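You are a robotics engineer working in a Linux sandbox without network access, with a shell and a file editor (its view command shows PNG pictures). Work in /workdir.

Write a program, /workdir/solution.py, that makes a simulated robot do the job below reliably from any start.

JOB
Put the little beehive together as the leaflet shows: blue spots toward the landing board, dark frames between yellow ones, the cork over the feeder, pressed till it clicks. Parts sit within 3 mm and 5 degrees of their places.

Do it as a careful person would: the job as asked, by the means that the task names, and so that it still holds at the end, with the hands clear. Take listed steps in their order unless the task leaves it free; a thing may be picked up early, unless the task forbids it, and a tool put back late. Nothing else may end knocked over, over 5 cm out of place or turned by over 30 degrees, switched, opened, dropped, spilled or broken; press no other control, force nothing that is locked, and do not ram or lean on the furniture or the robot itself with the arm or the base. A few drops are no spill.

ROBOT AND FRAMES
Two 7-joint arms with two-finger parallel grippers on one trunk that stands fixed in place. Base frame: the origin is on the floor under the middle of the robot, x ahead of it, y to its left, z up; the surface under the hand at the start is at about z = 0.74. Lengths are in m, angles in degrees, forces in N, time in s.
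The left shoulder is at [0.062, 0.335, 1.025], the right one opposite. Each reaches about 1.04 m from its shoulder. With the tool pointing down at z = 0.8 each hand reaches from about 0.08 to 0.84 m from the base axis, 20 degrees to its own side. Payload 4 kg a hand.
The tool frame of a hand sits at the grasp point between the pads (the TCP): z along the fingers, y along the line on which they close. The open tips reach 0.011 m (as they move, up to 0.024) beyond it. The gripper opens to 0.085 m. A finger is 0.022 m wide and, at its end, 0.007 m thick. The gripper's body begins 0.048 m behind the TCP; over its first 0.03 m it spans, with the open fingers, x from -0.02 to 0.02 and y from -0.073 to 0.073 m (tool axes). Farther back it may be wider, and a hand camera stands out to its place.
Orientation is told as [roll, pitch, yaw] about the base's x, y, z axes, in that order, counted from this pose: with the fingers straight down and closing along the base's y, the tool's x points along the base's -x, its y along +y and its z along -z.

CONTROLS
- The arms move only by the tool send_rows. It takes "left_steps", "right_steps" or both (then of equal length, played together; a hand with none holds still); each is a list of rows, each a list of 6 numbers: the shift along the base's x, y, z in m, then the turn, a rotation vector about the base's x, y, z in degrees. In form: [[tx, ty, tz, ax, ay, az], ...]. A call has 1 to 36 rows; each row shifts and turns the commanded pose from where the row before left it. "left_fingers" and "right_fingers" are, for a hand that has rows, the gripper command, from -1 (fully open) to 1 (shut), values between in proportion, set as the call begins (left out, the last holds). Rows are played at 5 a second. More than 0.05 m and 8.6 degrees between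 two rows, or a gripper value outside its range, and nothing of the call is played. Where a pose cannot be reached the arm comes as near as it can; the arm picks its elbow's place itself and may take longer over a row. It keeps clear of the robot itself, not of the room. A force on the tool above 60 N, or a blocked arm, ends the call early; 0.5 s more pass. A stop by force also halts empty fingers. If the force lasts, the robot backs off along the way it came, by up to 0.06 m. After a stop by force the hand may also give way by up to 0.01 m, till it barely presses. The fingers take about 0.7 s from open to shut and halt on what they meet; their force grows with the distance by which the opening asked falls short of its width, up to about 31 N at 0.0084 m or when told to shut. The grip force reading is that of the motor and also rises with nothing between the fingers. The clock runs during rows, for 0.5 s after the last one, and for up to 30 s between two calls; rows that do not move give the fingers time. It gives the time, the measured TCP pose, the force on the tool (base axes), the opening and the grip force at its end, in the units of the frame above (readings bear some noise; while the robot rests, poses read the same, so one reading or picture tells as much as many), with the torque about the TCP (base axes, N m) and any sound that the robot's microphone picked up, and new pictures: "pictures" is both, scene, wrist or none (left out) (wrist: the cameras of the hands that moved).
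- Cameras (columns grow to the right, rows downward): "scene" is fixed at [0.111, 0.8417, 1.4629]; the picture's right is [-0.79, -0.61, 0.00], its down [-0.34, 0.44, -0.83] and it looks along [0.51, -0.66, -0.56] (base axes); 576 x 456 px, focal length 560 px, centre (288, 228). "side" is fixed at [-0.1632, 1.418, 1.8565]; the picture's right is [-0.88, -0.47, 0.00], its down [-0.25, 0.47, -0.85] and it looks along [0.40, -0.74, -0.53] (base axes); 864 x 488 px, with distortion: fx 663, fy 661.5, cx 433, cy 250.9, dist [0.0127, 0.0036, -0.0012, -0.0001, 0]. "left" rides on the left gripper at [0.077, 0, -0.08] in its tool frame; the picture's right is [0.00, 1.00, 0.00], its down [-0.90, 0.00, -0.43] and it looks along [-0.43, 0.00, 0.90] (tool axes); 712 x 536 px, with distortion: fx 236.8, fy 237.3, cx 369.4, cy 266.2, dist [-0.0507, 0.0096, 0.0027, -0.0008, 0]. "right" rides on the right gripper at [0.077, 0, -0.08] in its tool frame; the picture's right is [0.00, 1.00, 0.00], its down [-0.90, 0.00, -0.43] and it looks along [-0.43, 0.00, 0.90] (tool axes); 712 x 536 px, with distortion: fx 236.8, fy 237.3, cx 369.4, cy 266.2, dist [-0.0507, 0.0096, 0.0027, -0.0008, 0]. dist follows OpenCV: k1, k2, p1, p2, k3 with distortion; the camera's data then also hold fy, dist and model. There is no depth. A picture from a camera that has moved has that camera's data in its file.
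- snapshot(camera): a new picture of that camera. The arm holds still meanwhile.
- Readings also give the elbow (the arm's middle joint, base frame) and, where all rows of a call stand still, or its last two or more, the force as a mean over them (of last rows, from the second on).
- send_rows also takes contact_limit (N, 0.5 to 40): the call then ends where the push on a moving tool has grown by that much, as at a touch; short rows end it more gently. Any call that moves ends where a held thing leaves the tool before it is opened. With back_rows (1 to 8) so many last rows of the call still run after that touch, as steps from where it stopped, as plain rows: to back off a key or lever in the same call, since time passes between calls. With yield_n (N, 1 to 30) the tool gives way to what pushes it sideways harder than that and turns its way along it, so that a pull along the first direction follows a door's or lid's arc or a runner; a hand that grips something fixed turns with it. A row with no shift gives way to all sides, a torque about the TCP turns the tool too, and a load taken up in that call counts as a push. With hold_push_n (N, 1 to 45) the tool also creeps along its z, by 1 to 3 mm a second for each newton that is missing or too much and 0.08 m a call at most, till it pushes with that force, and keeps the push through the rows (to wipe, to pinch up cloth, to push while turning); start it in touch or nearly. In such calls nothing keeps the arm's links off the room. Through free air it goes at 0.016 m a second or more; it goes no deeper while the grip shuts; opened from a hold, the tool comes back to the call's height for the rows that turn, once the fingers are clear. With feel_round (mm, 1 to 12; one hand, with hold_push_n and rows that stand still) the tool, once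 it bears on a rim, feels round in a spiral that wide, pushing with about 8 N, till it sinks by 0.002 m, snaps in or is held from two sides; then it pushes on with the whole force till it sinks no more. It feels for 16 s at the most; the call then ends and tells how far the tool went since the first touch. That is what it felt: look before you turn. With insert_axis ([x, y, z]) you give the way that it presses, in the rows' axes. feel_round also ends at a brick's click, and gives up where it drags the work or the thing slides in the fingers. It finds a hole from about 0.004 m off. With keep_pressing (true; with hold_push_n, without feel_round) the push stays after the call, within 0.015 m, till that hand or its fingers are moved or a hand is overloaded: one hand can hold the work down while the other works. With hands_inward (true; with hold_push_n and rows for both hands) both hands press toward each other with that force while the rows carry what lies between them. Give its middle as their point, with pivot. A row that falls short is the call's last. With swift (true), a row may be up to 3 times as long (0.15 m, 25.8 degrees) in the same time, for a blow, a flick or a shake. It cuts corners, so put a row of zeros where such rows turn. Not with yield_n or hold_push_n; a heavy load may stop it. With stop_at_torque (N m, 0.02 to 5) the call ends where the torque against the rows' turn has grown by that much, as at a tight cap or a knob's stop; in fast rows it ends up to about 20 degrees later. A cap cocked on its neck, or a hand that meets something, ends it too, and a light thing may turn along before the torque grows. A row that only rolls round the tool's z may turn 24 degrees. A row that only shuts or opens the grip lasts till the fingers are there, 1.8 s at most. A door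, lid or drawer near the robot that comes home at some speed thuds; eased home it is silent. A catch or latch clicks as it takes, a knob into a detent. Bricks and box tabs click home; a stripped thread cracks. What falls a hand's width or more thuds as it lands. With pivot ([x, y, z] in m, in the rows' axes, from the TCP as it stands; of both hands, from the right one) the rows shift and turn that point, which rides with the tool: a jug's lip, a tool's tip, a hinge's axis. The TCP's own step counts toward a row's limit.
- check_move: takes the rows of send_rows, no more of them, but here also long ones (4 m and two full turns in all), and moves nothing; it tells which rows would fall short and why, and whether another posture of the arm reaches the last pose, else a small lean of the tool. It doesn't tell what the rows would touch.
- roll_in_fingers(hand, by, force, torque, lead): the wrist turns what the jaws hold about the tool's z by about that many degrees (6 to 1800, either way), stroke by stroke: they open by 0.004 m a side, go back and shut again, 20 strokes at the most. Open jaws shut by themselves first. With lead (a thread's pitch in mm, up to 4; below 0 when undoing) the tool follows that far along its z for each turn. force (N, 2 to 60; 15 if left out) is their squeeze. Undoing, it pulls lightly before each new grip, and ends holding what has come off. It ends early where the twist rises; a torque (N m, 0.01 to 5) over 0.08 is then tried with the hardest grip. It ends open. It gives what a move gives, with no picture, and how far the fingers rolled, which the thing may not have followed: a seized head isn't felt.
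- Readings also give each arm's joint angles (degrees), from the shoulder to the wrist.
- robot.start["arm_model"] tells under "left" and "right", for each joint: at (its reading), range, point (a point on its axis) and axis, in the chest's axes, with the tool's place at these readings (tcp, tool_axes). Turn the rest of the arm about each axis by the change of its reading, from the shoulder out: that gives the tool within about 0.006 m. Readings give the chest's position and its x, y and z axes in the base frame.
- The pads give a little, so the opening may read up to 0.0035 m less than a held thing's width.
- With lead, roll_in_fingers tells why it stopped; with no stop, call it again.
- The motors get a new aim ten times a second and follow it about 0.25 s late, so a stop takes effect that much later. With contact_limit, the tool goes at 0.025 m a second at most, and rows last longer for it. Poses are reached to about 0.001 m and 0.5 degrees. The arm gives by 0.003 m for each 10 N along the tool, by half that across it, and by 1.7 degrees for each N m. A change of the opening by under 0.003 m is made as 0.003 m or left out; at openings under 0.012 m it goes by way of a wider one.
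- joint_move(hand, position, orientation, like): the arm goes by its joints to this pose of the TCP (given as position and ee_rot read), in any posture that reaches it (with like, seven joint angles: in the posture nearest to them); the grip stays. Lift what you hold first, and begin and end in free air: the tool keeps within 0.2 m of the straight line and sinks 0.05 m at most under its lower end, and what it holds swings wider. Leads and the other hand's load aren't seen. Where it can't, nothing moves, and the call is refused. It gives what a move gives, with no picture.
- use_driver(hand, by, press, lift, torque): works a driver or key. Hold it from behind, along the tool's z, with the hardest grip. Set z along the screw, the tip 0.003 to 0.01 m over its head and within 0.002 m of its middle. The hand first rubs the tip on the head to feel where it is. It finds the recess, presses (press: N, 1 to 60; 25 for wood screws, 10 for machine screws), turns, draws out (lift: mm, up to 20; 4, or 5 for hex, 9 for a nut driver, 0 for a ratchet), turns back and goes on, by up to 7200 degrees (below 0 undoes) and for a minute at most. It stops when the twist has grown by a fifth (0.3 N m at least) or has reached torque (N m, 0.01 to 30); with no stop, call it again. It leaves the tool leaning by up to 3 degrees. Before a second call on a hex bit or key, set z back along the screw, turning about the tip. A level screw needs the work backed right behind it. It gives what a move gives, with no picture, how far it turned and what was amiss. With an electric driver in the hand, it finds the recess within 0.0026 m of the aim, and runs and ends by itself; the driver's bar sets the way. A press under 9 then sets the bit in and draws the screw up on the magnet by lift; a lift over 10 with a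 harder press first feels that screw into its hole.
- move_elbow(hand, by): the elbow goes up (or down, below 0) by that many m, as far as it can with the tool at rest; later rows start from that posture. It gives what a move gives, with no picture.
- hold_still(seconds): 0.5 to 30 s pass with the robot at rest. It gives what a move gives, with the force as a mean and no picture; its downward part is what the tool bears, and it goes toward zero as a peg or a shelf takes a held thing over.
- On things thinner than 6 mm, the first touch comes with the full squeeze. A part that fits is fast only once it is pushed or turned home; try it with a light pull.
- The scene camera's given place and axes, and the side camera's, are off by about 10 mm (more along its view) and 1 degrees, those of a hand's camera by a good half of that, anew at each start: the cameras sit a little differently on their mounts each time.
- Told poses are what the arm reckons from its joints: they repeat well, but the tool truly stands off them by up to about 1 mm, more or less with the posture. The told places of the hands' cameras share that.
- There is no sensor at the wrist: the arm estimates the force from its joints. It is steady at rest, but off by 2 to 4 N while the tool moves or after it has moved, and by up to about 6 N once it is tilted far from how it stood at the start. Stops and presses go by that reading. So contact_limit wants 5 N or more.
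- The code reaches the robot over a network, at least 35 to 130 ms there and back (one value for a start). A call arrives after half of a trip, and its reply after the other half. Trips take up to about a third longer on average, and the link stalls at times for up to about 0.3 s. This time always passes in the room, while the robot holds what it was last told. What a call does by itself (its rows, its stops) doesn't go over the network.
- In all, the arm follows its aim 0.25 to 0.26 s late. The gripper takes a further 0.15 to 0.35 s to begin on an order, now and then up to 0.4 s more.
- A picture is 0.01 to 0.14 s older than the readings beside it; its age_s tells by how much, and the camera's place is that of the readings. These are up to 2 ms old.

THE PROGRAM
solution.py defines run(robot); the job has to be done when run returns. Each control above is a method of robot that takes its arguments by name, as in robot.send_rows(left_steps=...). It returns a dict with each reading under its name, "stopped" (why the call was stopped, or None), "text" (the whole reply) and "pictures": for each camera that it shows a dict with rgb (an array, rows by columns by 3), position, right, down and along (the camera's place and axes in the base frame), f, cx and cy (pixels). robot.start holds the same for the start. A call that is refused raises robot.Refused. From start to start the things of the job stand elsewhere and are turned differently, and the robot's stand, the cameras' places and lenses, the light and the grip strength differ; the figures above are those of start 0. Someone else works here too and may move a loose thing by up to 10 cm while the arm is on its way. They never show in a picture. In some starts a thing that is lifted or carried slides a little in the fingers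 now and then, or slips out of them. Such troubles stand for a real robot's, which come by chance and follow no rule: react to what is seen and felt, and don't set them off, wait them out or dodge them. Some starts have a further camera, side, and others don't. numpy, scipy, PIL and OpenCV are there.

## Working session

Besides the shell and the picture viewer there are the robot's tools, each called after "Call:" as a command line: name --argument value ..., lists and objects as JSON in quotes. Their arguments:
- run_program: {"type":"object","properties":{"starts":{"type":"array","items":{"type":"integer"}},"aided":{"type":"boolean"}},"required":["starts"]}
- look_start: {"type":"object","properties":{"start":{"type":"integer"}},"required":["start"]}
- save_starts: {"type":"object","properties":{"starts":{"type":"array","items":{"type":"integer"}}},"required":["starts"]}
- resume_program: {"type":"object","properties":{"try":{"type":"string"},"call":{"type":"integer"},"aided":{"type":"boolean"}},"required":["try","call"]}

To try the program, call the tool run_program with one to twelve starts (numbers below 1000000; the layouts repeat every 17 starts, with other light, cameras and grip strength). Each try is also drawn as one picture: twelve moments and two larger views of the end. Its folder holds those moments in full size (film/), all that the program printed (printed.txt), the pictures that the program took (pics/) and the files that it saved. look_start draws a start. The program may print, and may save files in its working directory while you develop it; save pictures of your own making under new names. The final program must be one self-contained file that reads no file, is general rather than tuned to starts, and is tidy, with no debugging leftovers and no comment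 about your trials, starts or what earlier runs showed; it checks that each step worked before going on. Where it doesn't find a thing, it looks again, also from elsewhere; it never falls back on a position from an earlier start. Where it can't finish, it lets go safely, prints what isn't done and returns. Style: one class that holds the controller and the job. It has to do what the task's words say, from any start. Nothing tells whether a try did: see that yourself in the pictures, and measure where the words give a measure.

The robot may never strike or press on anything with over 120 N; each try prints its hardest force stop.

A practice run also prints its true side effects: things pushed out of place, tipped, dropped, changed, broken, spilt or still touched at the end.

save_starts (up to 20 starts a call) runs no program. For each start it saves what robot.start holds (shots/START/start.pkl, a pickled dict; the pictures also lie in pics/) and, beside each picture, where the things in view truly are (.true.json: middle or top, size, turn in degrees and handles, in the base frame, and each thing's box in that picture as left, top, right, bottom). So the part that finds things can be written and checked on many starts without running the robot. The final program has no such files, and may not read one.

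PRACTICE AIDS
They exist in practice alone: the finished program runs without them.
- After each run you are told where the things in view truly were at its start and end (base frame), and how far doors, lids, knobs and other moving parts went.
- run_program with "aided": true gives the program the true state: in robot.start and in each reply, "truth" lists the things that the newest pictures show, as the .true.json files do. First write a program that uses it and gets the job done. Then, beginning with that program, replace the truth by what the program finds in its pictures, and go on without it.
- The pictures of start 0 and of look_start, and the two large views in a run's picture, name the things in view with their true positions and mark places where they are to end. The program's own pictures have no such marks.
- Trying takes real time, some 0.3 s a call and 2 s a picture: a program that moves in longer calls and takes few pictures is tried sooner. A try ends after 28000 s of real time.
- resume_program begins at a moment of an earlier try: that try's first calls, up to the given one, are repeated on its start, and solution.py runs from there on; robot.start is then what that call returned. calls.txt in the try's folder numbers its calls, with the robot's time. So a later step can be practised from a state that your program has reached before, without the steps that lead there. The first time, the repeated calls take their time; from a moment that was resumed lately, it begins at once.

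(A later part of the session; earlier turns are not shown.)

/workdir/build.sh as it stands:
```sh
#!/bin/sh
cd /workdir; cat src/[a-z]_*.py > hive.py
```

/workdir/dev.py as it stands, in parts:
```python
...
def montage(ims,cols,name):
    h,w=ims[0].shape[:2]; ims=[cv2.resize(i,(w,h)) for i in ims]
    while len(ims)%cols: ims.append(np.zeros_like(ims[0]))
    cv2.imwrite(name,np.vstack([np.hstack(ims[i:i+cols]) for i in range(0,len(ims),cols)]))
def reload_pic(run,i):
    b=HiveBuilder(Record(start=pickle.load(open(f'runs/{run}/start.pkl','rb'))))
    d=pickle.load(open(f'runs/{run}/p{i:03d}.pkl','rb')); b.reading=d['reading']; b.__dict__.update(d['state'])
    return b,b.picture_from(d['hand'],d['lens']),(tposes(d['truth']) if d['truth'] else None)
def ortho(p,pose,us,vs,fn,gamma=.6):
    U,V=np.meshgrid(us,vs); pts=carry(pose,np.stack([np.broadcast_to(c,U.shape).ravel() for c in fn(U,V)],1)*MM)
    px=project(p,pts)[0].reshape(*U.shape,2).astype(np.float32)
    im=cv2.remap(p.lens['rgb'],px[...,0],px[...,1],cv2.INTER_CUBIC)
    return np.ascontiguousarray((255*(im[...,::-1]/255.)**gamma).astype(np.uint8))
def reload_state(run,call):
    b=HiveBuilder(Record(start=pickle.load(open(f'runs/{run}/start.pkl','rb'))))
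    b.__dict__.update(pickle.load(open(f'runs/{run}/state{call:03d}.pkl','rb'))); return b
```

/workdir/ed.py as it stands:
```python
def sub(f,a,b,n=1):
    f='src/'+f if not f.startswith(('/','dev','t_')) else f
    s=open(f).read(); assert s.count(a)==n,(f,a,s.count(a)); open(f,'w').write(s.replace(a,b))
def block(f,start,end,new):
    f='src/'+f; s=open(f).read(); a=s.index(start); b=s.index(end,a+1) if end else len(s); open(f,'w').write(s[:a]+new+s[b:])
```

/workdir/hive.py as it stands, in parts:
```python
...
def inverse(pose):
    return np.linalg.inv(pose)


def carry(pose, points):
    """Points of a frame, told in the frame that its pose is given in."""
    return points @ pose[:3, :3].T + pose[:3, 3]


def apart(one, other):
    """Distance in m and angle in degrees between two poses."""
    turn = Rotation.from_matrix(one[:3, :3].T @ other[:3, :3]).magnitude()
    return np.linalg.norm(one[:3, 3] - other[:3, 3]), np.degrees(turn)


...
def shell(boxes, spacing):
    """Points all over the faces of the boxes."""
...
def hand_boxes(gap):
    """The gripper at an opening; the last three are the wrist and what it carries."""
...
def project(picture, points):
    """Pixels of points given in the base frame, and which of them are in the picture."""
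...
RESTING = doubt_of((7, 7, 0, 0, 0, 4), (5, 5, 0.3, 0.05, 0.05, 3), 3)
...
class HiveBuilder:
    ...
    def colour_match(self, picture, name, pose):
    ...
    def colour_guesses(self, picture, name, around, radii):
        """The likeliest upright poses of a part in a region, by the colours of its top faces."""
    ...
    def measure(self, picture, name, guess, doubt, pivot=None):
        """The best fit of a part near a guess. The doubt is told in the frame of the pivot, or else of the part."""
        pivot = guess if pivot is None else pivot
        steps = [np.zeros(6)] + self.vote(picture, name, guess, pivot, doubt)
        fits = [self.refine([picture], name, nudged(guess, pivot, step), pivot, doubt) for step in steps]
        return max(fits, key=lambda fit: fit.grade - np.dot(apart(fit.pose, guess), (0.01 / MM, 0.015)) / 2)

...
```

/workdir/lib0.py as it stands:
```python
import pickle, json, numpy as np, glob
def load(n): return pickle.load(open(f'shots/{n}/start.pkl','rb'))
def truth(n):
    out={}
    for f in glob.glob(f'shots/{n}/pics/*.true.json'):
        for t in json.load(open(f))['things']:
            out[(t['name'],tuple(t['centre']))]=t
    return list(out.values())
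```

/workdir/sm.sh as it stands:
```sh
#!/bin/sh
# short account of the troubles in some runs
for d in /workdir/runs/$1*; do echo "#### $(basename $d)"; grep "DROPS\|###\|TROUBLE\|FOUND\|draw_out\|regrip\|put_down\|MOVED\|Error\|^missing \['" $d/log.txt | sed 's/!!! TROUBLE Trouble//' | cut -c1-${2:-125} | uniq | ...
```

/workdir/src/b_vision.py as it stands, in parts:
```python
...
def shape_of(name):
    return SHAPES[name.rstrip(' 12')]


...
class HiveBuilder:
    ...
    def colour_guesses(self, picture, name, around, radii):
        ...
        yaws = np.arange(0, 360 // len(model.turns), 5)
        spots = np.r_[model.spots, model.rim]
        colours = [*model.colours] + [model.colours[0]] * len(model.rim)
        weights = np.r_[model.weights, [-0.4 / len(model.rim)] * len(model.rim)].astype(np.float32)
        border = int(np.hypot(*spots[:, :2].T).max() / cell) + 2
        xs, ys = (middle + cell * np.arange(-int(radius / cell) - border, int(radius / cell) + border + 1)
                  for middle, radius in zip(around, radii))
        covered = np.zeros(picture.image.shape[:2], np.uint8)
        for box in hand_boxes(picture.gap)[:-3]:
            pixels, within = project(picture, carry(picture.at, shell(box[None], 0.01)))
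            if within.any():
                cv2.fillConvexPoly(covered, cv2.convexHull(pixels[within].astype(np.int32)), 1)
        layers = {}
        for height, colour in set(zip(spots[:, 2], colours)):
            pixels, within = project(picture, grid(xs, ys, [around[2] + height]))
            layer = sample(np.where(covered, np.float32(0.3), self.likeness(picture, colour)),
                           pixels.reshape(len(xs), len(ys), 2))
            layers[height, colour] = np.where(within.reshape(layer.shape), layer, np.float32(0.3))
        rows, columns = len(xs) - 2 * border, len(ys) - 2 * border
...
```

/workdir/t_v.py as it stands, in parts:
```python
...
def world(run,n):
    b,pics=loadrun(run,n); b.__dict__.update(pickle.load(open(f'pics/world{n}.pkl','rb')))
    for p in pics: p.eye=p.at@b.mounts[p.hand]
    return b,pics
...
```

Call:
run_program --starts '[52,53,54,55]' --aided true

```text
start 52: the program ran to its end; ended at 911 s after 386 calls; force stops 0; side effects: none; picture: runs/033_start52/film.png
truly, at the start (base frame, m): hive floor middle [0.597, 0.245, 0.756], turned -88.0 degrees; floor slide middle [0.376, 0.236, 0.752], turned -83.0 degrees; hive body middle [0.387, 0.495, 0.791], turned 123.0 degrees; honey frame middle [0.37, 0.033, 0.793], turned -90.0 degrees; brood frame middle [0.37, -0.052, 0.793], turned -90.0 degrees; brood frame middle [0.37, -0.177, 0.793], turned -90.0 degrees; honey frame middle [0.37, -0.135, 0.793], turned -90.0 degrees; queen excluder middle [0.37, -0.093, 0.794], turned -90.0 degrees; hive feeder middle [0.37, -0.009, 0.794], turned -90.0 degrees; inner cover middle [0.597, -0.026, 0.755], turned -66.0 degrees; hive roof middle [0.618, 0.546, 0.778], turned 102.0 degrees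; feed cork middle [0.546, -0.199, 0.752], turned -64.0 degrees; leaflet middle [0.842, 0.46, 0.873], turned -89.0 degrees
truly, at the end (base frame, m): hive floor middle [0.599, 0.246, 0.756], turned -88.0 degrees; floor slide middle [0.576, 0.227, 0.757], turned -88.0 degrees; hive body middle [0.6, 0.228, 0.818], turned -88.0 degrees; honey frame middle [0.601, 0.206, 0.818], turned -88.0 degrees; brood frame middle [0.6, 0.239, 0.818], turned -89.0 degrees; brood frame middle [0.599, 0.271, 0.818], turned -88.0 degrees; honey frame middle [0.598, 0.302, 0.818], turned -88.0 degrees; queen excluder middle [0.602, 0.182, 0.819], turned -88.0 degrees; hive feeder middle [0.603, 0.157, 0.819], turned -88.0 degrees; inner cover middle [0.601, 0.228, 0.879], turned -88.0 degrees; hive roof middle [0.601, 0.228, 0.9], turned 91.0 degrees; feed cork middle [0.603, 0.156, 0.882], turned -54.0 degrees; copper boiler middle [0.41, -0.84, 0.775], turned -90.0 degrees; copper column middle [0.55, -0.785, 0.765], turned -90.0 degrees
injected
injected
injected

start 53: the program ran to its end; ended at 1187 s after 536 calls; force stops 0; side effects: none; picture: runs/033_start53/film.png
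truly, at the start (base frame, m): hive floor middle [0.592, 0.008, 0.756], turned -80.0 degrees; floor slide middle [0.34, -0.01, 0.752], turned -154.0 degrees; hive body middle [0.375, 0.274, 0.791], turned -73.0 degrees; honey frame middle [0.37, -0.167, 0.793], turned -90.0 degrees; brood frame middle [0.37, -0.252, 0.793], turned -90.0 degrees; brood frame middle [0.37, -0.377, 0.793], turned -90.0 degrees; honey frame middle [0.37, -0.335, 0.793], turned -90.0 degrees; queen excluder middle [0.37, -0.293, 0.794], turned -90.0 degrees; hive feeder middle [0.37, -0.209, 0.794], turned -90.0 degrees; inner cover middle [0.528, -0.266, 0.755], turned -89.0 degrees; hive roof middle [0.603, 0.32, 0.778], turned 112.0 degrees; feed cork middle [0.533, -0.471, 0.752], turned 98.0 degrees
truly, at the end (base frame, m): hive floor middle [0.592, 0.007, 0.756], turned -85.0 degrees; floor slide middle [0.569, -0.014, 0.757], turned -85.0 degrees; hive body middle [0.593, -0.012, 0.818], turned -85.0 degrees; honey frame middle [0.588, 0.062, 0.818], turned -85.0 degrees; brood frame middle [0.592, -0.002, 0.818], turned -85.0 degrees; brood frame middle [0.59, 0.03, 0.818], turned -85.0 degrees; honey frame middle [0.596, -0.034, 0.818], turned -85.0 degrees; queen excluder middle [0.598, -0.057, 0.819], turned -85.0 degrees; hive feeder middle [0.6, -0.083, 0.819], turned -85.0 degrees; inner cover middle [0.594, -0.012, 0.879], turned -85.0 degrees; hive roof middle [0.594, -0.012, 0.9], turned 95.0 degrees
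injected
injected
the honey frame 1 left the fingers
the honey frame 2 left the fingers
injected

start 54: the program ran to its end; ended at 1800 s after 795 calls; force stops 0; side effects: none; picture: runs/033_start54/film.png
truly, at the start (base frame, m): hive floor middle [0.677, 0.083, 0.756], turned 4.0 degrees; floor slide middle [0.422, 0.097, 0.752], turned -85.0 degrees; hive body middle [0.422, 0.408, 0.791], turned -94.0 degrees; honey frame middle [0.42, -0.067, 0.793], turned -90.0 degrees; brood frame middle [0.42, -0.152, 0.793], turned -90.0 degrees; brood frame middle [0.42, -0.277, 0.793], turned -90.0 degrees; honey frame middle [0.42, -0.235, 0.793], turned -90.0 degrees; queen excluder middle [0.42, -0.193, 0.794], turned -90.0 degrees; hive feeder middle [0.42, -0.109, 0.794], turned -90.0 degrees; inner cover middle [0.696, -0.123, 0.755], turned 29.0 degrees; hive roof middle [0.648, 0.32, 0.778], turned -86.0 degrees; feed cork middle [0.534, -0.295, 0.752], turned -50.0 degrees
truly, at the end (base frame, m): hive floor middle [0.563, 0.092, 0.756], turned 2.0 degrees; floor slide middle [0.582, 0.069, 0.757], turned 2.0 degrees; hive body middle [0.581, 0.093, 0.818], turned 2.0 degrees; honey frame middle [0.507, 0.09, 0.818], turned -178.0 degrees; brood frame middle [0.539, 0.092, 0.818], turned -178.0 degrees; brood frame middle [0.57, 0.093, 0.818], turned -178.0 degrees; honey frame middle [0.603, 0.093, 0.818], turned -178.0 degrees; queen excluder middle [0.627, 0.094, 0.819], turned -178.0 degrees; hive feeder middle [0.653, 0.096, 0.819], turned -178.0 degrees; inner cover middle [0.581, 0.092, 0.879], turned 2.0 degrees; hive roof middle [0.638, 0.319, 0.778], turned -43.0 degrees; feed cork middle [0.653, 0.095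, 0.882], turned 15.0 degrees
injected
injected
injected
a part does not come upright
not done: roof

start 55: the program ran to its end; ended at 791 s after 350 calls; force stops 0; side effects: none; picture: runs/033_start55/film.png
truly, at the start (base frame, m): hive floor middle [0.587, 0.219, 0.756], turned -89.0 degrees; floor slide middle [0.34, 0.211, 0.752], turned 118.0 degrees; hive body middle [0.381, 0.459, 0.791], turned -95.0 degrees; honey frame middle [0.37, 0.033, 0.793], turned -90.0 degrees; brood frame middle [0.37, -0.052, 0.793], turned -90.0 degrees; brood frame middle [0.37, -0.177, 0.793], turned -90.0 degrees; honey frame middle [0.37, -0.135, 0.793], turned -90.0 degrees; queen excluder middle [0.37, -0.093, 0.794], turned -90.0 degrees; hive feeder middle [0.37, -0.009, 0.794], turned -90.0 degrees; inner cover middle [0.528, -0.069, 0.755], turned 90.0 degrees; hive roof middle [0.592, 0.525, 0.778], turned -64.0 degrees; feed cork middle [0.465, -0.221, 0.752], turned -97.0 degrees
truly, at the end (base frame, m): hive floor middle [0.588, 0.222, 0.756], turned -89.0 degrees; floor slide middle [0.565, 0.203, 0.757], turned -89.0 degrees; hive body middle [0.589, 0.204, 0.818], turned -89.0 degrees; honey frame middle [0.589, 0.183, 0.818], turned -89.0 degrees; brood frame middle [0.589, 0.215, 0.818], turned -88.0 degrees; brood frame middle [0.588, 0.247, 0.818], turned -89.0 degrees; honey frame middle [0.587, 0.278, 0.818], turned -88.0 degrees; queen excluder middle [0.589, 0.158, 0.819], turned -89.0 degrees; hive feeder middle [0.591, 0.132, 0.819], turned -89.0 degrees; inner cover middle [0.59, 0.205, 0.879], turned -89.0 degrees; hive roof middle [0.59, 0.205, 0.9], turned -89.0 degrees; feed cork middle [0.591, 0.133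, 0.882], turned -86.0 degrees; copper boiler middle [0.41, -0.84, 0.775], turned -90.0 degrees; copper column middle [0.55, -0.785, 0.765], turned -90.0 degrees
injected
injected
injected
```

```bash
cd /workdir; ./sm.sh 033 140 40
```

```text
#### 033_start52
DROPS {'brood frame 1': 0.85, 'cork': 0.95, 'cover': 0.9}
### INJECTED DROP brood frame 1 0.85
('injected')
  FOUND brood frame 1 met 0.75 s 0.52 [617.1 254.0 892.7 | -25.1 0.3 -88.5] tilt 25 true tilt 25 err [ 0.4 -0.1  0.8]
== put_down [420.0 220.0 808.2 | 0.0 0.0 0.0]
  FOUND honey frame 1 met 0.70 s 0.47 [598.4 302.7 841.2 | -0.1 -0.7 91.6] tilt 1 true tilt 0 err [0.4 1.  0.2]
### INJECTED DROP cover 0.9
('injected')
  FOUND cover met 0.84 s 0.40 [404.0 229.8 740.3 | -0.3 -0.3 -88.4] tilt 0 true tilt 0 err [ 0.1 -0.1  0.3]
### INJECTED DROP cork 0.95
('injected')
  FOUND cork met 0.70 s 0.54 [311.5 314.6 739.4 | -1.5 -0.4 -4.2] tilt 2 true tilt 0 err [ 0.5 -0.1 -1. ]
#### 033_start53
DROPS {'honey frame 2': 0.95, 'excluder': 0.15, 'slide': 0.5}
missing ['cork'] table 0.7400574807664215
missing ['cork'] table 0.740432239329714
missing ['cork'] table 0.7399569534570174
missing ['cork'] table 0.7400312731115044
### INJECTED DROP slide 0.5
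('injected')
  FOUND slide met 0.83 s 0.56 [529.8 -94.3 768.2 | 14.4 5.2 -105.0] tilt 15 true tilt 16 err [ 0.5 -0.   0.6]
== put_down [406.2 43.2 740.1 | 0.0 0.0 -15.0]
== regrip
### INJECTED DROP excluder 0.15
('injected')
  FOUND excluder met 0.73 s 0.65 [355.1 -261.4 850.8 | 34.3 -3.6 -89.4] tilt 34 true tilt 34 err [-0.5  0.6 -0.4]
== put_down [370.4 -292.6 816.1 | 0.0 0.0 90.0]
('the honey frame 1 left the fingers')
  FOUND honey frame 1 met 0.71 s 0.48 [368.8 -170.8 816.1 | -0.2 -1.1 -89.3] tilt 1 true tilt 0 err [-0.3 -1.3  0.1]
('the honey frame 2 left the fingers')
  FOUND honey frame 2 met 0.80 s 0.50 [374.1 -330.1 817.0 | -0.2 -0.6 -89.3] tilt 1 true tilt 0 err [ 0.  -0.4  1. ]
### INJECTED DROP honey frame 2 0.95
('injected')
  FOUND honey frame 2 met 0.70 s 0.47 [594.9 -32.5 842.1 | 0.1 0.9 -85.2] tilt 1 true tilt 0 err [-0.1 -0.1  1.1]
#### 033_start54
DROPS {'cork': 0.5, 'cover': 0.5, 'roof': 0.4}
== put_down [660.0 -320.0 739.7 | 0.0 0.0 0.0]
== put_down [780.0 -180.0 739.7 | 0.0 0.0 -30.0]
### INJECTED DROP cover 0.5
('injected')
  FOUND cover met 0.87 s 0.41 [633.8 -100.3 739.6 | 0.0 -0.2 -10.4] tilt 0 true tilt 0 err [-0.2 -0.3 -0.4]
### INJECTED DROP cork 0.5
('injected')
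  FOUND cork met 0.55 s 0.77 [600.7 -152.7 757.0 | -129.3 78.4 -84.5] tilt 97 true tilt 90 err [-1.  -1.6  0.5]
== put_down [609.9 -174.2 753.2 | 150.0 -90.0 0.0]
  FOUND cork met 0.72 s 0.75 [611.7 -179.5 754.6 | 86.2 -60.4 63.2] tilt 88 true tilt 90 err [-0.2  0.7 -0. ]
== put_down [680.0 -160.0 739.7 | 0.0 0.0 -90.0]
### INJECTED DROP roof 0.4
('injected')
  FOUND roof met 0.84 s 0.25 [727.0 272.0 816.6 | -180.0 -0.1 -45.0] tilt 180 true tilt 180 err [ 0.  -0.   1.1]
== draw_out roof True [622.0 347.0 816.6 | 180.0 0.1 135.0]
  FOUND roof met 0.87 s 0.29 [642.9 333.7 816.7 | -180.0 -0.1 -43.2] tilt 180 true tilt 180 err [-0.1 -0.4  1.2]
== draw_out roof True [642.9 348.7 816.7 | 180.0 0.1 136.8]
  FOUND roof met 0.82 s 0.30 [642.7 333.5 816.7 | 180.0 -0.2 -43.2] tilt 180 true tilt 180 err [-0.3 -0.5  1.2]
== draw_out roof True [627.7 333.5 816.7 | -180.0 0.2 136.8]
  FOUND roof met 0.84 s 0.29 [634.5 333.4 816.8 | 179.8 -0.1 -43.1] tilt 180 true tilt 180 err [-0.5  0.2  1.3]
== draw_out roof True [619.5 333.4 816.8 | -179.8 0.1 136.9]
  FOUND roof met 0.84 s 0.29 [628.4 333.4 816.7 | -179.9 0.2 136.9] tilt 180 true tilt 180 err [-0.6  0.3  1.2]
== draw_out roof True [643.4 318.4 816.7 | -179.9 0.2 136.9]
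  FOUND roof met 0.86 s 0.30 [641.9 322.1 816.9 | 179.9 -0.2 -43.4] tilt 180 true tilt 180 err [-0.1 -0.1  1.4]
== draw_out roof True [626.9 322.1 816.9 | -179.9 0.2 136.6]
  FOUND roof met 0.86 s 0.29 [632.7 322.0 816.7 | -179.9 0.2 136.7] tilt 180 true tilt 180 err [-0.3 -0.2  1.2]
== draw_out roof True [632.7 307.0 816.7 | -179.9 0.2 136.7]
  FOUND roof met 0.86 s 0.30 [635.0 314.0 816.5 | 179.8 0.0 -43.7] tilt 180 true tilt 180 err [ 1.9 -8.1  1. ]
== draw_out roof True [650.0 314.0 816.5 | -179.8 -0.0 136.3]
  FOUND roof met 0.85 s 0.30 [648.5 313.5 816.9 | 180.0 -0.2 -43.6] tilt 180 true tilt 180 err [-0.4 -0.6  1.4]
== draw_out roof True [633.5 343.5 816.9 | -180.0 0.2 136.4]
  FOUND roof met 0.90 s 0.29 [639.7 333.3 816.8 | 179.9 -0.2 -43.0] tilt 180 true tilt 180 err [-0.2  0.1  1.3]
== draw_out roof True [624.7 333.3 816.8 | -179.9 0.2 137.0]
  FOUND roof met 0.85 s 0.29 [631.1 333.1 816.7 | -179.8 0.0 137.1] tilt 180 true tilt 180 err [-8.9 -0.   1.2]
== draw_out roof True [646.1 333.1 816.7 | -179.8 0.0 137.1]
  FOUND roof met 0.88 s 0.31 [644.7 332.9 816.7 | -180.0 0.1 137.3] tilt 180 true tilt 180 err [-0.2 -0.1  1.2]
== draw_out roof True [659.7 332.9 816.7 | -180.0 0.1 137.3]
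  FOUND roof met 0.85 s 0.31 [657.7 333.2 816.6 | 180.0 0.1 137.3] tilt 180 true tilt 180 err [ 0.7 -0.8  1.1]
== draw_out roof True [642.7 333.2 816.6 | 180.0 0.1 137.3]
not done: roof
#### 033_start55
DROPS {'brood frame 2': 0.08, 'feeder': 0.9, 'body': 0.5}
### INJECTED DROP body 0.5
('injected')
  FOUND body met 0.94 s 0.43 [424.3 308.4 739.9 | 0.1 -0.1 -97.9] tilt 0 true tilt 0 err [ 0.2 -0.5  0.4]
### INJECTED DROP feeder 0.9
('injected')
  FOUND feeder met 0.63 s 0.57 [590.7 130.6 841.1 | 0.2 -0.7 91.5] tilt 1 true tilt 0 err [-0.4 -0.2  0.1]
### INJECTED DROP brood frame 2 0.08
('injected')
  FOUND brood frame 2 met 0.76 s 0.53 [364.2 -55.5 815.5 | 3.0 -5.7 89.6] tilt 6 true tilt 7 err [-1.  -0.2  0.6]
== put_down [369.5 -52.1 816.1 | 0.0 0.0 89.8]
```

```bash
cd /workdir; cat > t_cork.py <<'E'
from dev import *
from devrun import nums
run='033_start53'; W=pickle.load(open(f'runs/{run}/world.pkl','rb'))
ims=[]
for k in list(range(1,6))+list(range(11,16))+list(range(41,46)):
    b,p,T=reload_pic(run,k); b.__dict__.update(W); p.eye=p.at@b.mounts[p.hand]; C=b.poses.pop('cork')
    px,w=project(p,carry(C,np.array([[0,0,.023]])))
    f=b.measure(p,'cork',C,RESTING); gs=b.colour_guesses(p,'cork',np.array([.58,.05,b.table]),(.34,.7))
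    print(k,px.round(),w,'g %.2f s %.2f col %.2f'%(f.grade,f.seen,b.colour_match(p,'cork',C)),[int(apart(g,C)[0]*1e3) for g in gs])
    u,v=np.clip(px[0],50,(660,485)).astype(int); ims.append(cv2.resize(p.lens['rgb'][v-50:v+50,u-50:u+50,::-1],(300,300),interpolation=cv2.INTER_CUBIC))
montage(ims,5,'v.png')
E
python t_cork.py
```

```text
1 [[278. -50.]] [False] g 0.00 s 0.00 col 0.00 [129, 397, 499, 474]Traceback (most recent call last):
  File "/workdir/t_cork.py", line 6, in <module>
    b,p,T=reload_pic(run,k); b.__dict__.update(W); p.eye=p.at@b.mounts[p.hand]; C=b.poses.pop('cork')
                                                                                  ~~~~~~~~~~~^^^^^^^^
KeyError: 'cork'
```

View /workdir/v.png

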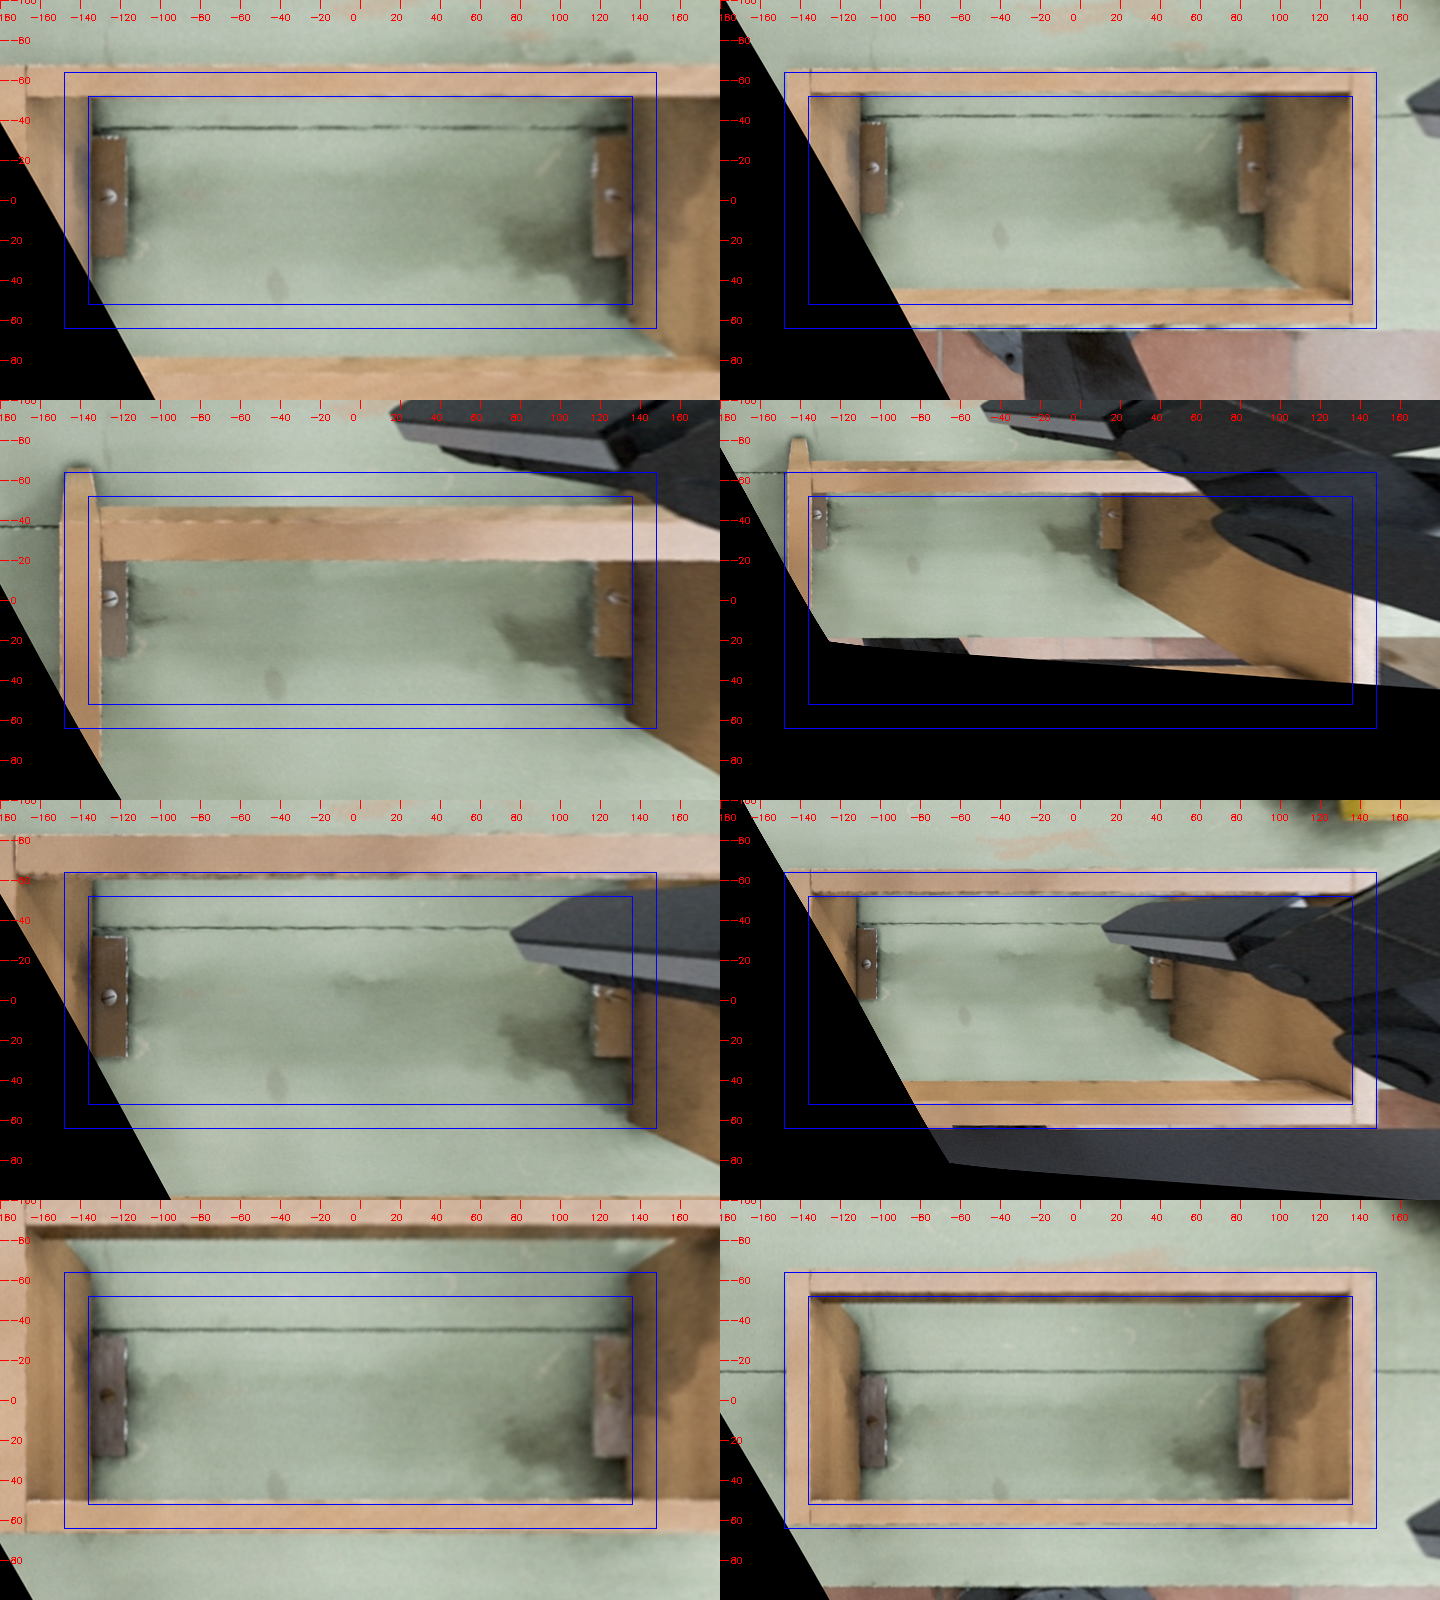

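```bash
cd /workdir; sed -i "s/b.__dict__.update(W); /b.__dict__.update(W); b.poses=dict(b.poses); /" t_cork.py; python t_cork.py; grep -n "SURVEY_VIEWS =" -A1 src/b_vision.py; cut -c1-140 layouts.txt | head -20
```

```text
1 [[278. -50.]] [False] g 0.00 s 0.00 col 0.00 [129, 397, 499, 474]
2 [[425.  21.]] [ True] g 0.86 s 0.81 col 0.64 [359, 126, 259, 523]
3 [[507. 291.]] [ True] g 0.77 s 0.77 col 0.78 [368, 400, 437, 2]
4 [[279. 329.]] [ True] g 0.72 s 0.35 col 0.42 [404, 441, 397, 429]
5 [[354. 371.]] [ True] g 0.86 s 0.81 col 0.75 [367, 382, 422, 397]
11 [[193. -60.]] [False] g 0.00 s 0.00 col 0.00 [397, 541, 450, 126]
12 [[391. -12.]] [False] g 0.68 s 0.21 col 0.00 [360, 259, 431, 397]
13 [[529. 266.]] [ True] g 0.84 s 0.81 col 0.79 [365, 4, 400, 544]
14 [[301. 352.]] [ True] g 0.68 s 0.79 col 0.61 [398, 436, 400, 509]
15 [[388. 389.]] [ True] g 0.83 s 0.29 col 0.00 [442, 385, 254, 441]
41 [[249. -38.]] [False] g 0.00 s 0.00 col 0.00 [397, 129, 426, 502]
42 [[401.  27.]] [ True] g 0.73 s 0.81 col 0.77 [356, 428, 4, 400]
43 [[508. 272.]] [ True] g 0.91 s 0.79 col 0.77 [367, 4, 394, 437]
44 [[297. 326.]] [ True] g 0.73 s 0.79 col 0.72 [4, 397, 400, 429]
45 [[374. 369.]] [ True] g 0.71 s 0.79 col 0.64 [129, 431, 534, 419]
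50:SURVEY_VIEWS = ((0.48, 0.30, 1.00, -15, -100), (0.52, 0.12, 1.00, 20, -100), (0.54, 0.22, 1.05, 15, 0),
51-                (0.48, 0.12, 0.98, -15, 100), (0.52, 0.32, 1.00, 20, 100))
0 ['scene', 'right', 'left', 'side'] [0.457, 0.0507, 0.9909] [0.4511, -0.3789, 1.0719] [0.0, -0.1, 0.0] [0.2, -0.1, 0.1] [0.0002, -0.0001, 1
    brood frame [0.42, -0.202, 0.793] [0.02, 0.114, 0.09] -90.0 0 [0.748, 0.838]
    brood frame [0.42, -0.327, 0.793] [0.02, 0.114, 0.09] -90.0 0 [0.748, 0.838]
    feed cork [0.564, -0.398, 0.752] [0.03, 0.03, 0.024] -110.0 0 [0.74, 0.763]
    floor slide [0.435, 0.046, 0.752] [0.164, 0.16, 0.024] -95.0 0 [0.74, 0.764]
    hive body [0.409, 0.292, 0.791] [0.21, 0.128, 0.103] -95.0 0 [0.74, 0.843]
    hive feeder [0.42, -0.159, 0.794] [0.032, 0.114, 0.088] -90.0 0 [0.75, 0.838]
    hive floor [0.611, 0.016, 0.756] [0.259, 0.14, 0.032] -91.0 0 [0.74, 0.772]
    hive roof [0.613, 0.35, 0.778] [0.236, 0.156, 0.076] 102.0 0 [0.74, 0.816]
    honey frame [0.42, -0.117, 0.793] [0.02, 0.114, 0.09] -90.0 0 [0.748, 0.838]
    honey frame [0.42, -0.285, 0.793] [0.02, 0.114, 0.09] -90.0 0 [0.748, 0.838]
    inner cover [0.676, -0.206, 0.755] [0.21, 0.128, 0.03] 7.0 0 [0.74, 0.77]
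    queen excluder [0.42, -0.243, 0.794] [0.01, 0.114, 0.088] -90.0 0 [0.75, 0.838]
1 ['scene', 'right', 'left', 'side'] [0.4552, 0.2972, 1.0613] [0.5349, -0.0949, 1.0165] [0.0, -0.1, 0.1] [0.0, -0.1, 0.0] [-0.0001, 0.0001, 
    brood frame [0.37, -0.052, 0.793] [0.02, 0.114, 0.09] -90.0 0 [0.748, 0.838]
    brood frame [0.37, -0.177, 0.793] [0.02, 0.114, 0.09] -90.0 0 [0.748, 0.838]
    feed cork [0.546, -0.199, 0.752] [0.03, 0.03, 0.024] -64.0 0 [0.74, 0.763]
    floor slide [0.376, 0.237, 0.752] [0.164, 0.16, 0.024] -83.0 0 [0.74, 0.764]
    hive body [0.387, 0.495, 0.791] [0.21, 0.128, 0.103] 123.0 0 [0.74, 0.843]
    hive feeder [0.37, -0.009, 0.794] [0.032, 0.114, 0.088] -90.0 0 [0.75, 0.838]
```

View /workdir/v.png

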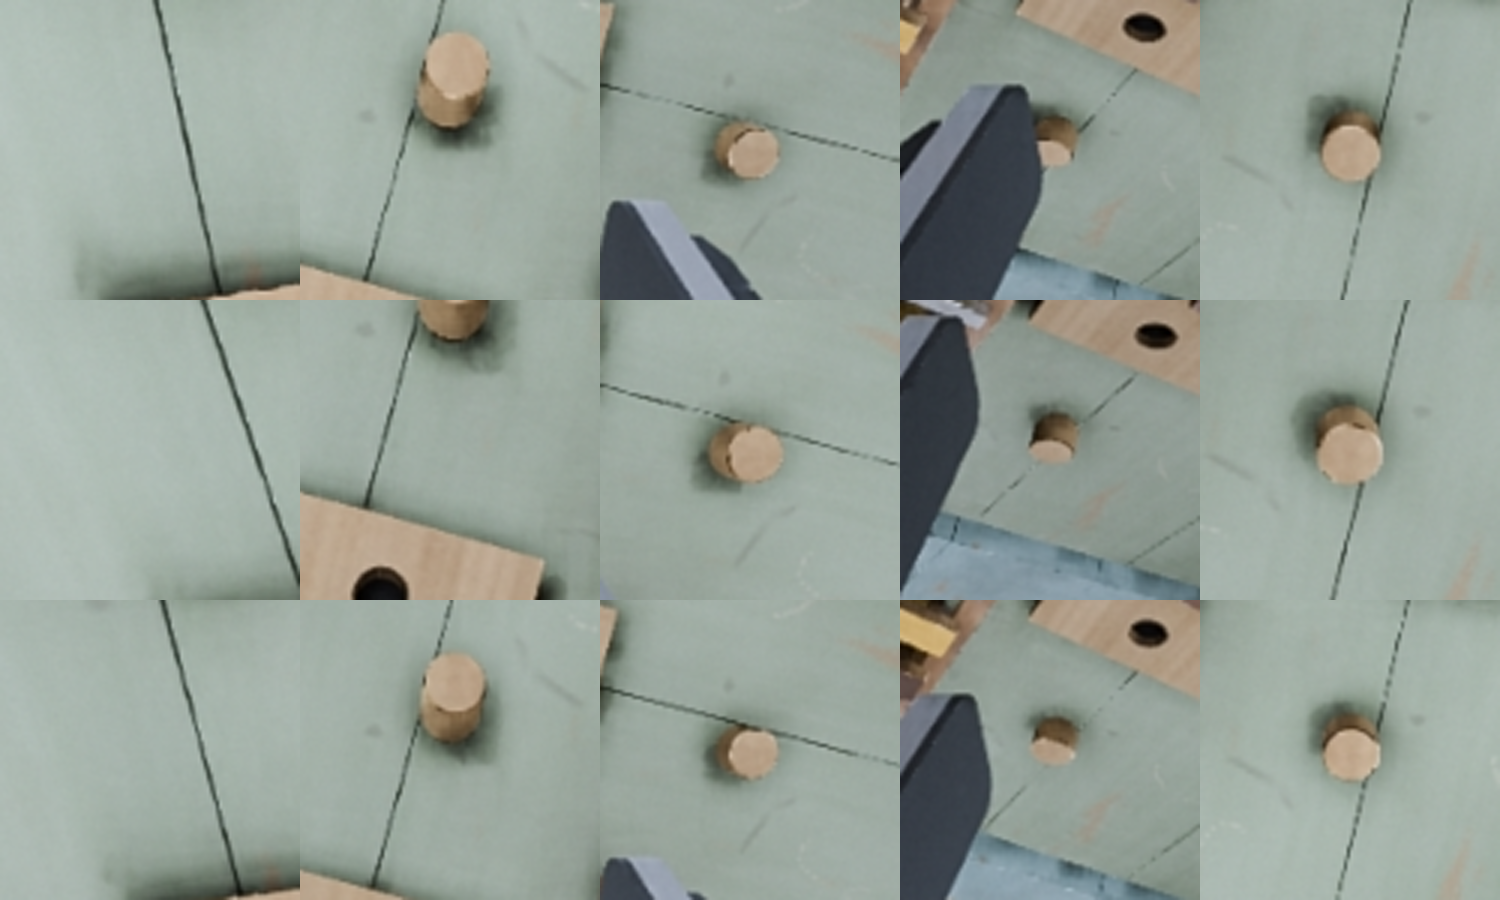

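```bash
cd /workdir; python - <<'E'
from ed import *
sub('b_vision.py','''        for box in hand_boxes(picture.gap)[:-3]:
            pixels, within = project(picture, carry(picture.at, shell(box[None], 0.01)))
''','''        screens = [(picture.at, box) for box in hand_boxes(picture.gap)[:-3]]
        if name == 'cork':
            screens += [(pose, box) for other, pose in self.poses.items() if other != name for box in shape_of(other).boxes]
        for pose, box in screens:
            pixels, within = project(picture, carry(pose, shell(box[None], 0.01)))
''')
E
./build.sh; python t_cork.py; cat t_study.py
```

```text
1 [[278. -50.]] [False] g 0.00 s 0.00 col 0.00 [877, 863, 849, 892]
2 [[425.  21.]] [ True] g 0.86 s 0.81 col 0.64 [16, 4, 400, 288]
3 [[507. 291.]] [ True] g 0.77 s 0.77 col 0.78 [2, 16, 14, 884]
4 [[279. 329.]] [ True] g 0.72 s 0.35 col 0.42 [12, 1]
5 [[354. 371.]] [ True] g 0.86 s 0.81 col 0.75 [4, 11, 17, 290]
11 [[193. -60.]] [False] g 0.00 s 0.00 col 0.00 [813, 800, 288, 301]
12 [[391. -12.]] [False] g 0.68 s 0.21 col 0.00 [382, 395, 372, 358]
13 [[529. 266.]] [ True] g 0.84 s 0.81 col 0.79 [4, 16, 11, 833]
14 [[301. 352.]] [ True] g 0.68 s 0.79 col 0.61 [5, 19, 8, 451]
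15 [[388. 389.]] [ True] g 0.83 s 0.29 col 0.00 [11, 5, 332, 11]
41 [[249. -38.]] [False] g 0.00 s 0.00 col 0.00 [298, 293, 311, 314]
42 [[401.  27.]] [ True] g 0.73 s 0.81 col 0.77 [4, 16, 385, 11]
43 [[508. 272.]] [ True] g 0.91 s 0.79 col 0.77 [4, 888, 874, 375]
44 [[297. 326.]] [ True] g 0.73 s 0.79 col 0.72 [4, 447, 16, 436]
45 [[374. 369.]] [ True] g 0.71 s 0.79 col 0.64 [4, 342, 329, 350]
import sys,time
from dev import *
from devrun import nums
def loadrun(run,n,idx=range(1,11)):
    b=HiveBuilder(Record(start=pickle.load(open(f'runs/{run}_start{n}/start.pkl','rb')) if n>16 else load(n))); pics=[]
    for i in idx:
        d=pickle.load(open(f'runs/{run}_start{n}/p{i:03d}.pkl','rb')); b.reading=d['reading']; pics.append(b.picture_from(d['hand'],d['lens']))
    return b,pics
def report(b,T):
    out=[]
    for k,p in b.poses.items():
        cands=[t for kk,t in T.items() if kk.rstrip(' 12')==k.rstrip(' 12')]
        t=min(cands,key=lambda t:apart(t,p)[0]); e=numbers_of(inverse(t)@p); tn=len(shape_of(k).turns)
        out.append('%s %.1f %.1f %.1f'%(k[:4],*((p-t)[:2,3]*1e3),wrapped(e[5]*tn)/tn))
    print('  ',' | '.join(out))
if __name__=='__main__':
  for n in map(int,sys.argv[2:]):
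    b,pics=loadrun(sys.argv[1],n); m0=dict(b.mounts); t=time.time()
    print(n,'missing',b.study(pics),'time %.1f'%(time.time()-t),'table',b.table)
    pickle.dump({k:getattr(b,k) for k in('poses','mounts','table','bare_table')},open(f'pics/world{n}.pkl','wb'))
    report(b,start_truth(n%17))
    im=np.dstack([b.bare_table*120]*3).astype(np.uint8); im[...,1]=np.maximum(im[...,1],(b.part_heights(b.poses)>0)*255)
    cv2.imwrite(f'pics/map{n}.png',im[::-1,::-1])
```

```bash
cd /workdir; grep -n "RING\|===" runs/033_start54/log.txt | grep -A6 "SETTLE \['roof" | head -8; python - <<'E'
from dev import *
import re
L=open('runs/033_start54/log.txt').read(); L=L[L.index("SETTLE ['roof"):]
k=int(re.findall(r'RING first (\d+) .* 4\n',L)[0]); call=int(re.findall(r'UPRIGHT roof  \(call (\d+)',L)[0]); print(k,call)
R=reload_state('033_start54',call).poses['roof']
ims=[]
for i in range(k,k+4):
    b,p,T=reload_pic('033_start54',i); print((inverse(R)@p.eye)[:3,3].round(3))
    im=ortho(p,R,np.arange(-140,140,.4),np.arange(-100,100,.4),lambda U,V:(U,V,0),gamma=.8)
    for x in range(-140,140,10): cv2.line(im,(int((x+140)*2.5),0),(int((x+140)*2.5),8),(0,0,255)); cv2.putText(im,str(abs(x)),(int((x+140)*2.5)-8,20),0,.3,(0,0,255))
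    for y in range(-100,100,10): cv2.line(im,(0,int((y+100)*2.5)),(8,int((y+100)*2.5)),(0,0,255)); cv2.putText(im,str(y),(10,int((y+100)*2.5)+3),0,.3,(0,0,255))
    ims.append(im)
montage(ims,2,'v.png')
E
grep "  send" runs/030_start50/log.txt | tail -14 | cut -c1-150
```

```text
529:=== SETTLE ['roof']  (call 402)
530:  RING first 125 [0.605  0.1631 0.8937] 1.1186516517524043 0.055 8
547:  RING first 133 [0.7272 0.2723 0.7806] 0.970787440077387 0.06 4
557:=== UPRIGHT roof  (call 426)
563:  RING first 137 [0.622  0.347  0.7397] 1.0196516525868693 0.055 8
580:  RING first 145 [0.6428 0.3335 0.7795] 0.9673105636258973 0.06 4
590:=== UPRIGHT roof  (call 454)
133 426
[ 0.042  0.043 -0.154]
[ 0.042 -0.042 -0.154]
[-0.043 -0.042 -0.154]
[-0.043  0.043 -0.154]
  send l 12 0.042  [549.9 451.2 859.5 | -0.0 -0.1 110.5] F [0.4, 1.5, 0.8] g 0.0425 J [-20, 38, -10, 90, 8, 53, 77]  
  send l 2 None  [549.9 451.7 850.1 | -0.0 -0.1 110.5] F [0.0, 1.7, 1.2] g 0.0425 J [-19, 39, -8, 90, 7, 52, 78]  
  send l 14 None {'contact_limit': 8} [550.1 452.3 824.4 | -0.0 -0.1 110.5] F [-0.5, 2.0, 0.4] g 0.0425 J [-19, 41, -8, 92, 7, 48, 78]  
  send l 3 0  [549.9 452.1 824.7 | -0.0 -0.1 110.5] F [-2.1, 1.6, 2.0] g 0.0181 J [-19, 41, -8, 92, 7, 48, 78]  
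  send l 4 None  [550.0 452.2 838.0 | -0.0 -0.1 110.5] F [-0.6, 0.7, -4.1] g 0.0181 J [-19, 40, -8, 91, 7, 50, 78]  
  send l 18 None  [637.2 405.8 992.7 | 0.1 -0.1 -179.7] F [-1.4, 0.7, -4.9] g 0.0181 J [-4, 40, 8, 58, -6, 82, 11]  
  send l 10 None  [636.0 214.1 993.1 | 0.1 -0.1 -179.8] F [-1.9, 1.7, -2.2] g 0.0181 J [14, 41, 7, 56, -5, 83, -8]  
  send l 2 None  [635.8 214.0 988.9 | 0.1 -0.1 -179.7] F [-1.9, 1.6, -2.8] g 0.0181 J [14, 41, 7, 57, -5, 82, -8]  
  send l 38 None {'contact_limit': 5} [636.2 214.4 946.5 | 0.1 0.0 -179.7] F [-2.9, 0.7, 1.8] g 0.0181 J [14, 42, 7, 63, -5, 75, -8]  
  send l 3 0.0251  [636.1 214.4 946.5 | 0.1 0.0 -179.7] F [-1.9, 0.7, 0.6] g 0.0248 J [14, 42, 7, 63, -5, 75, -8]  
  send l 5 None  [636.7 214.4 981.7 | 0.1 0.1 -179.7] F [-3.3, 1.3, -0.2] g 0.0248 J [14, 41, 7, 58, -5, 81, -8]  
  send l 5 None  [588.9 262.7 1061.9 | 0.1 0.1 -179.7] F [-2.3, 1.6, 0.4] g 0.0248 J [11, 31, 7, 61, -4, 88, -5]  
  send l 5 None  [589.1 166.9 1061.4 | 0.1 0.0 -179.7] F [-2.1, 1.2, 0.0] g 0.0248 J [20, 34, 6, 56, -4, 90, -15]  
  send l 13 None  [360.2 560.1 1100.2 | -0.2 0.1 -143.1] F [-2.0, 1.8, 1.0] g 0.0248 J [-16, 9, 26, 88, -4, 84, 5]  
```

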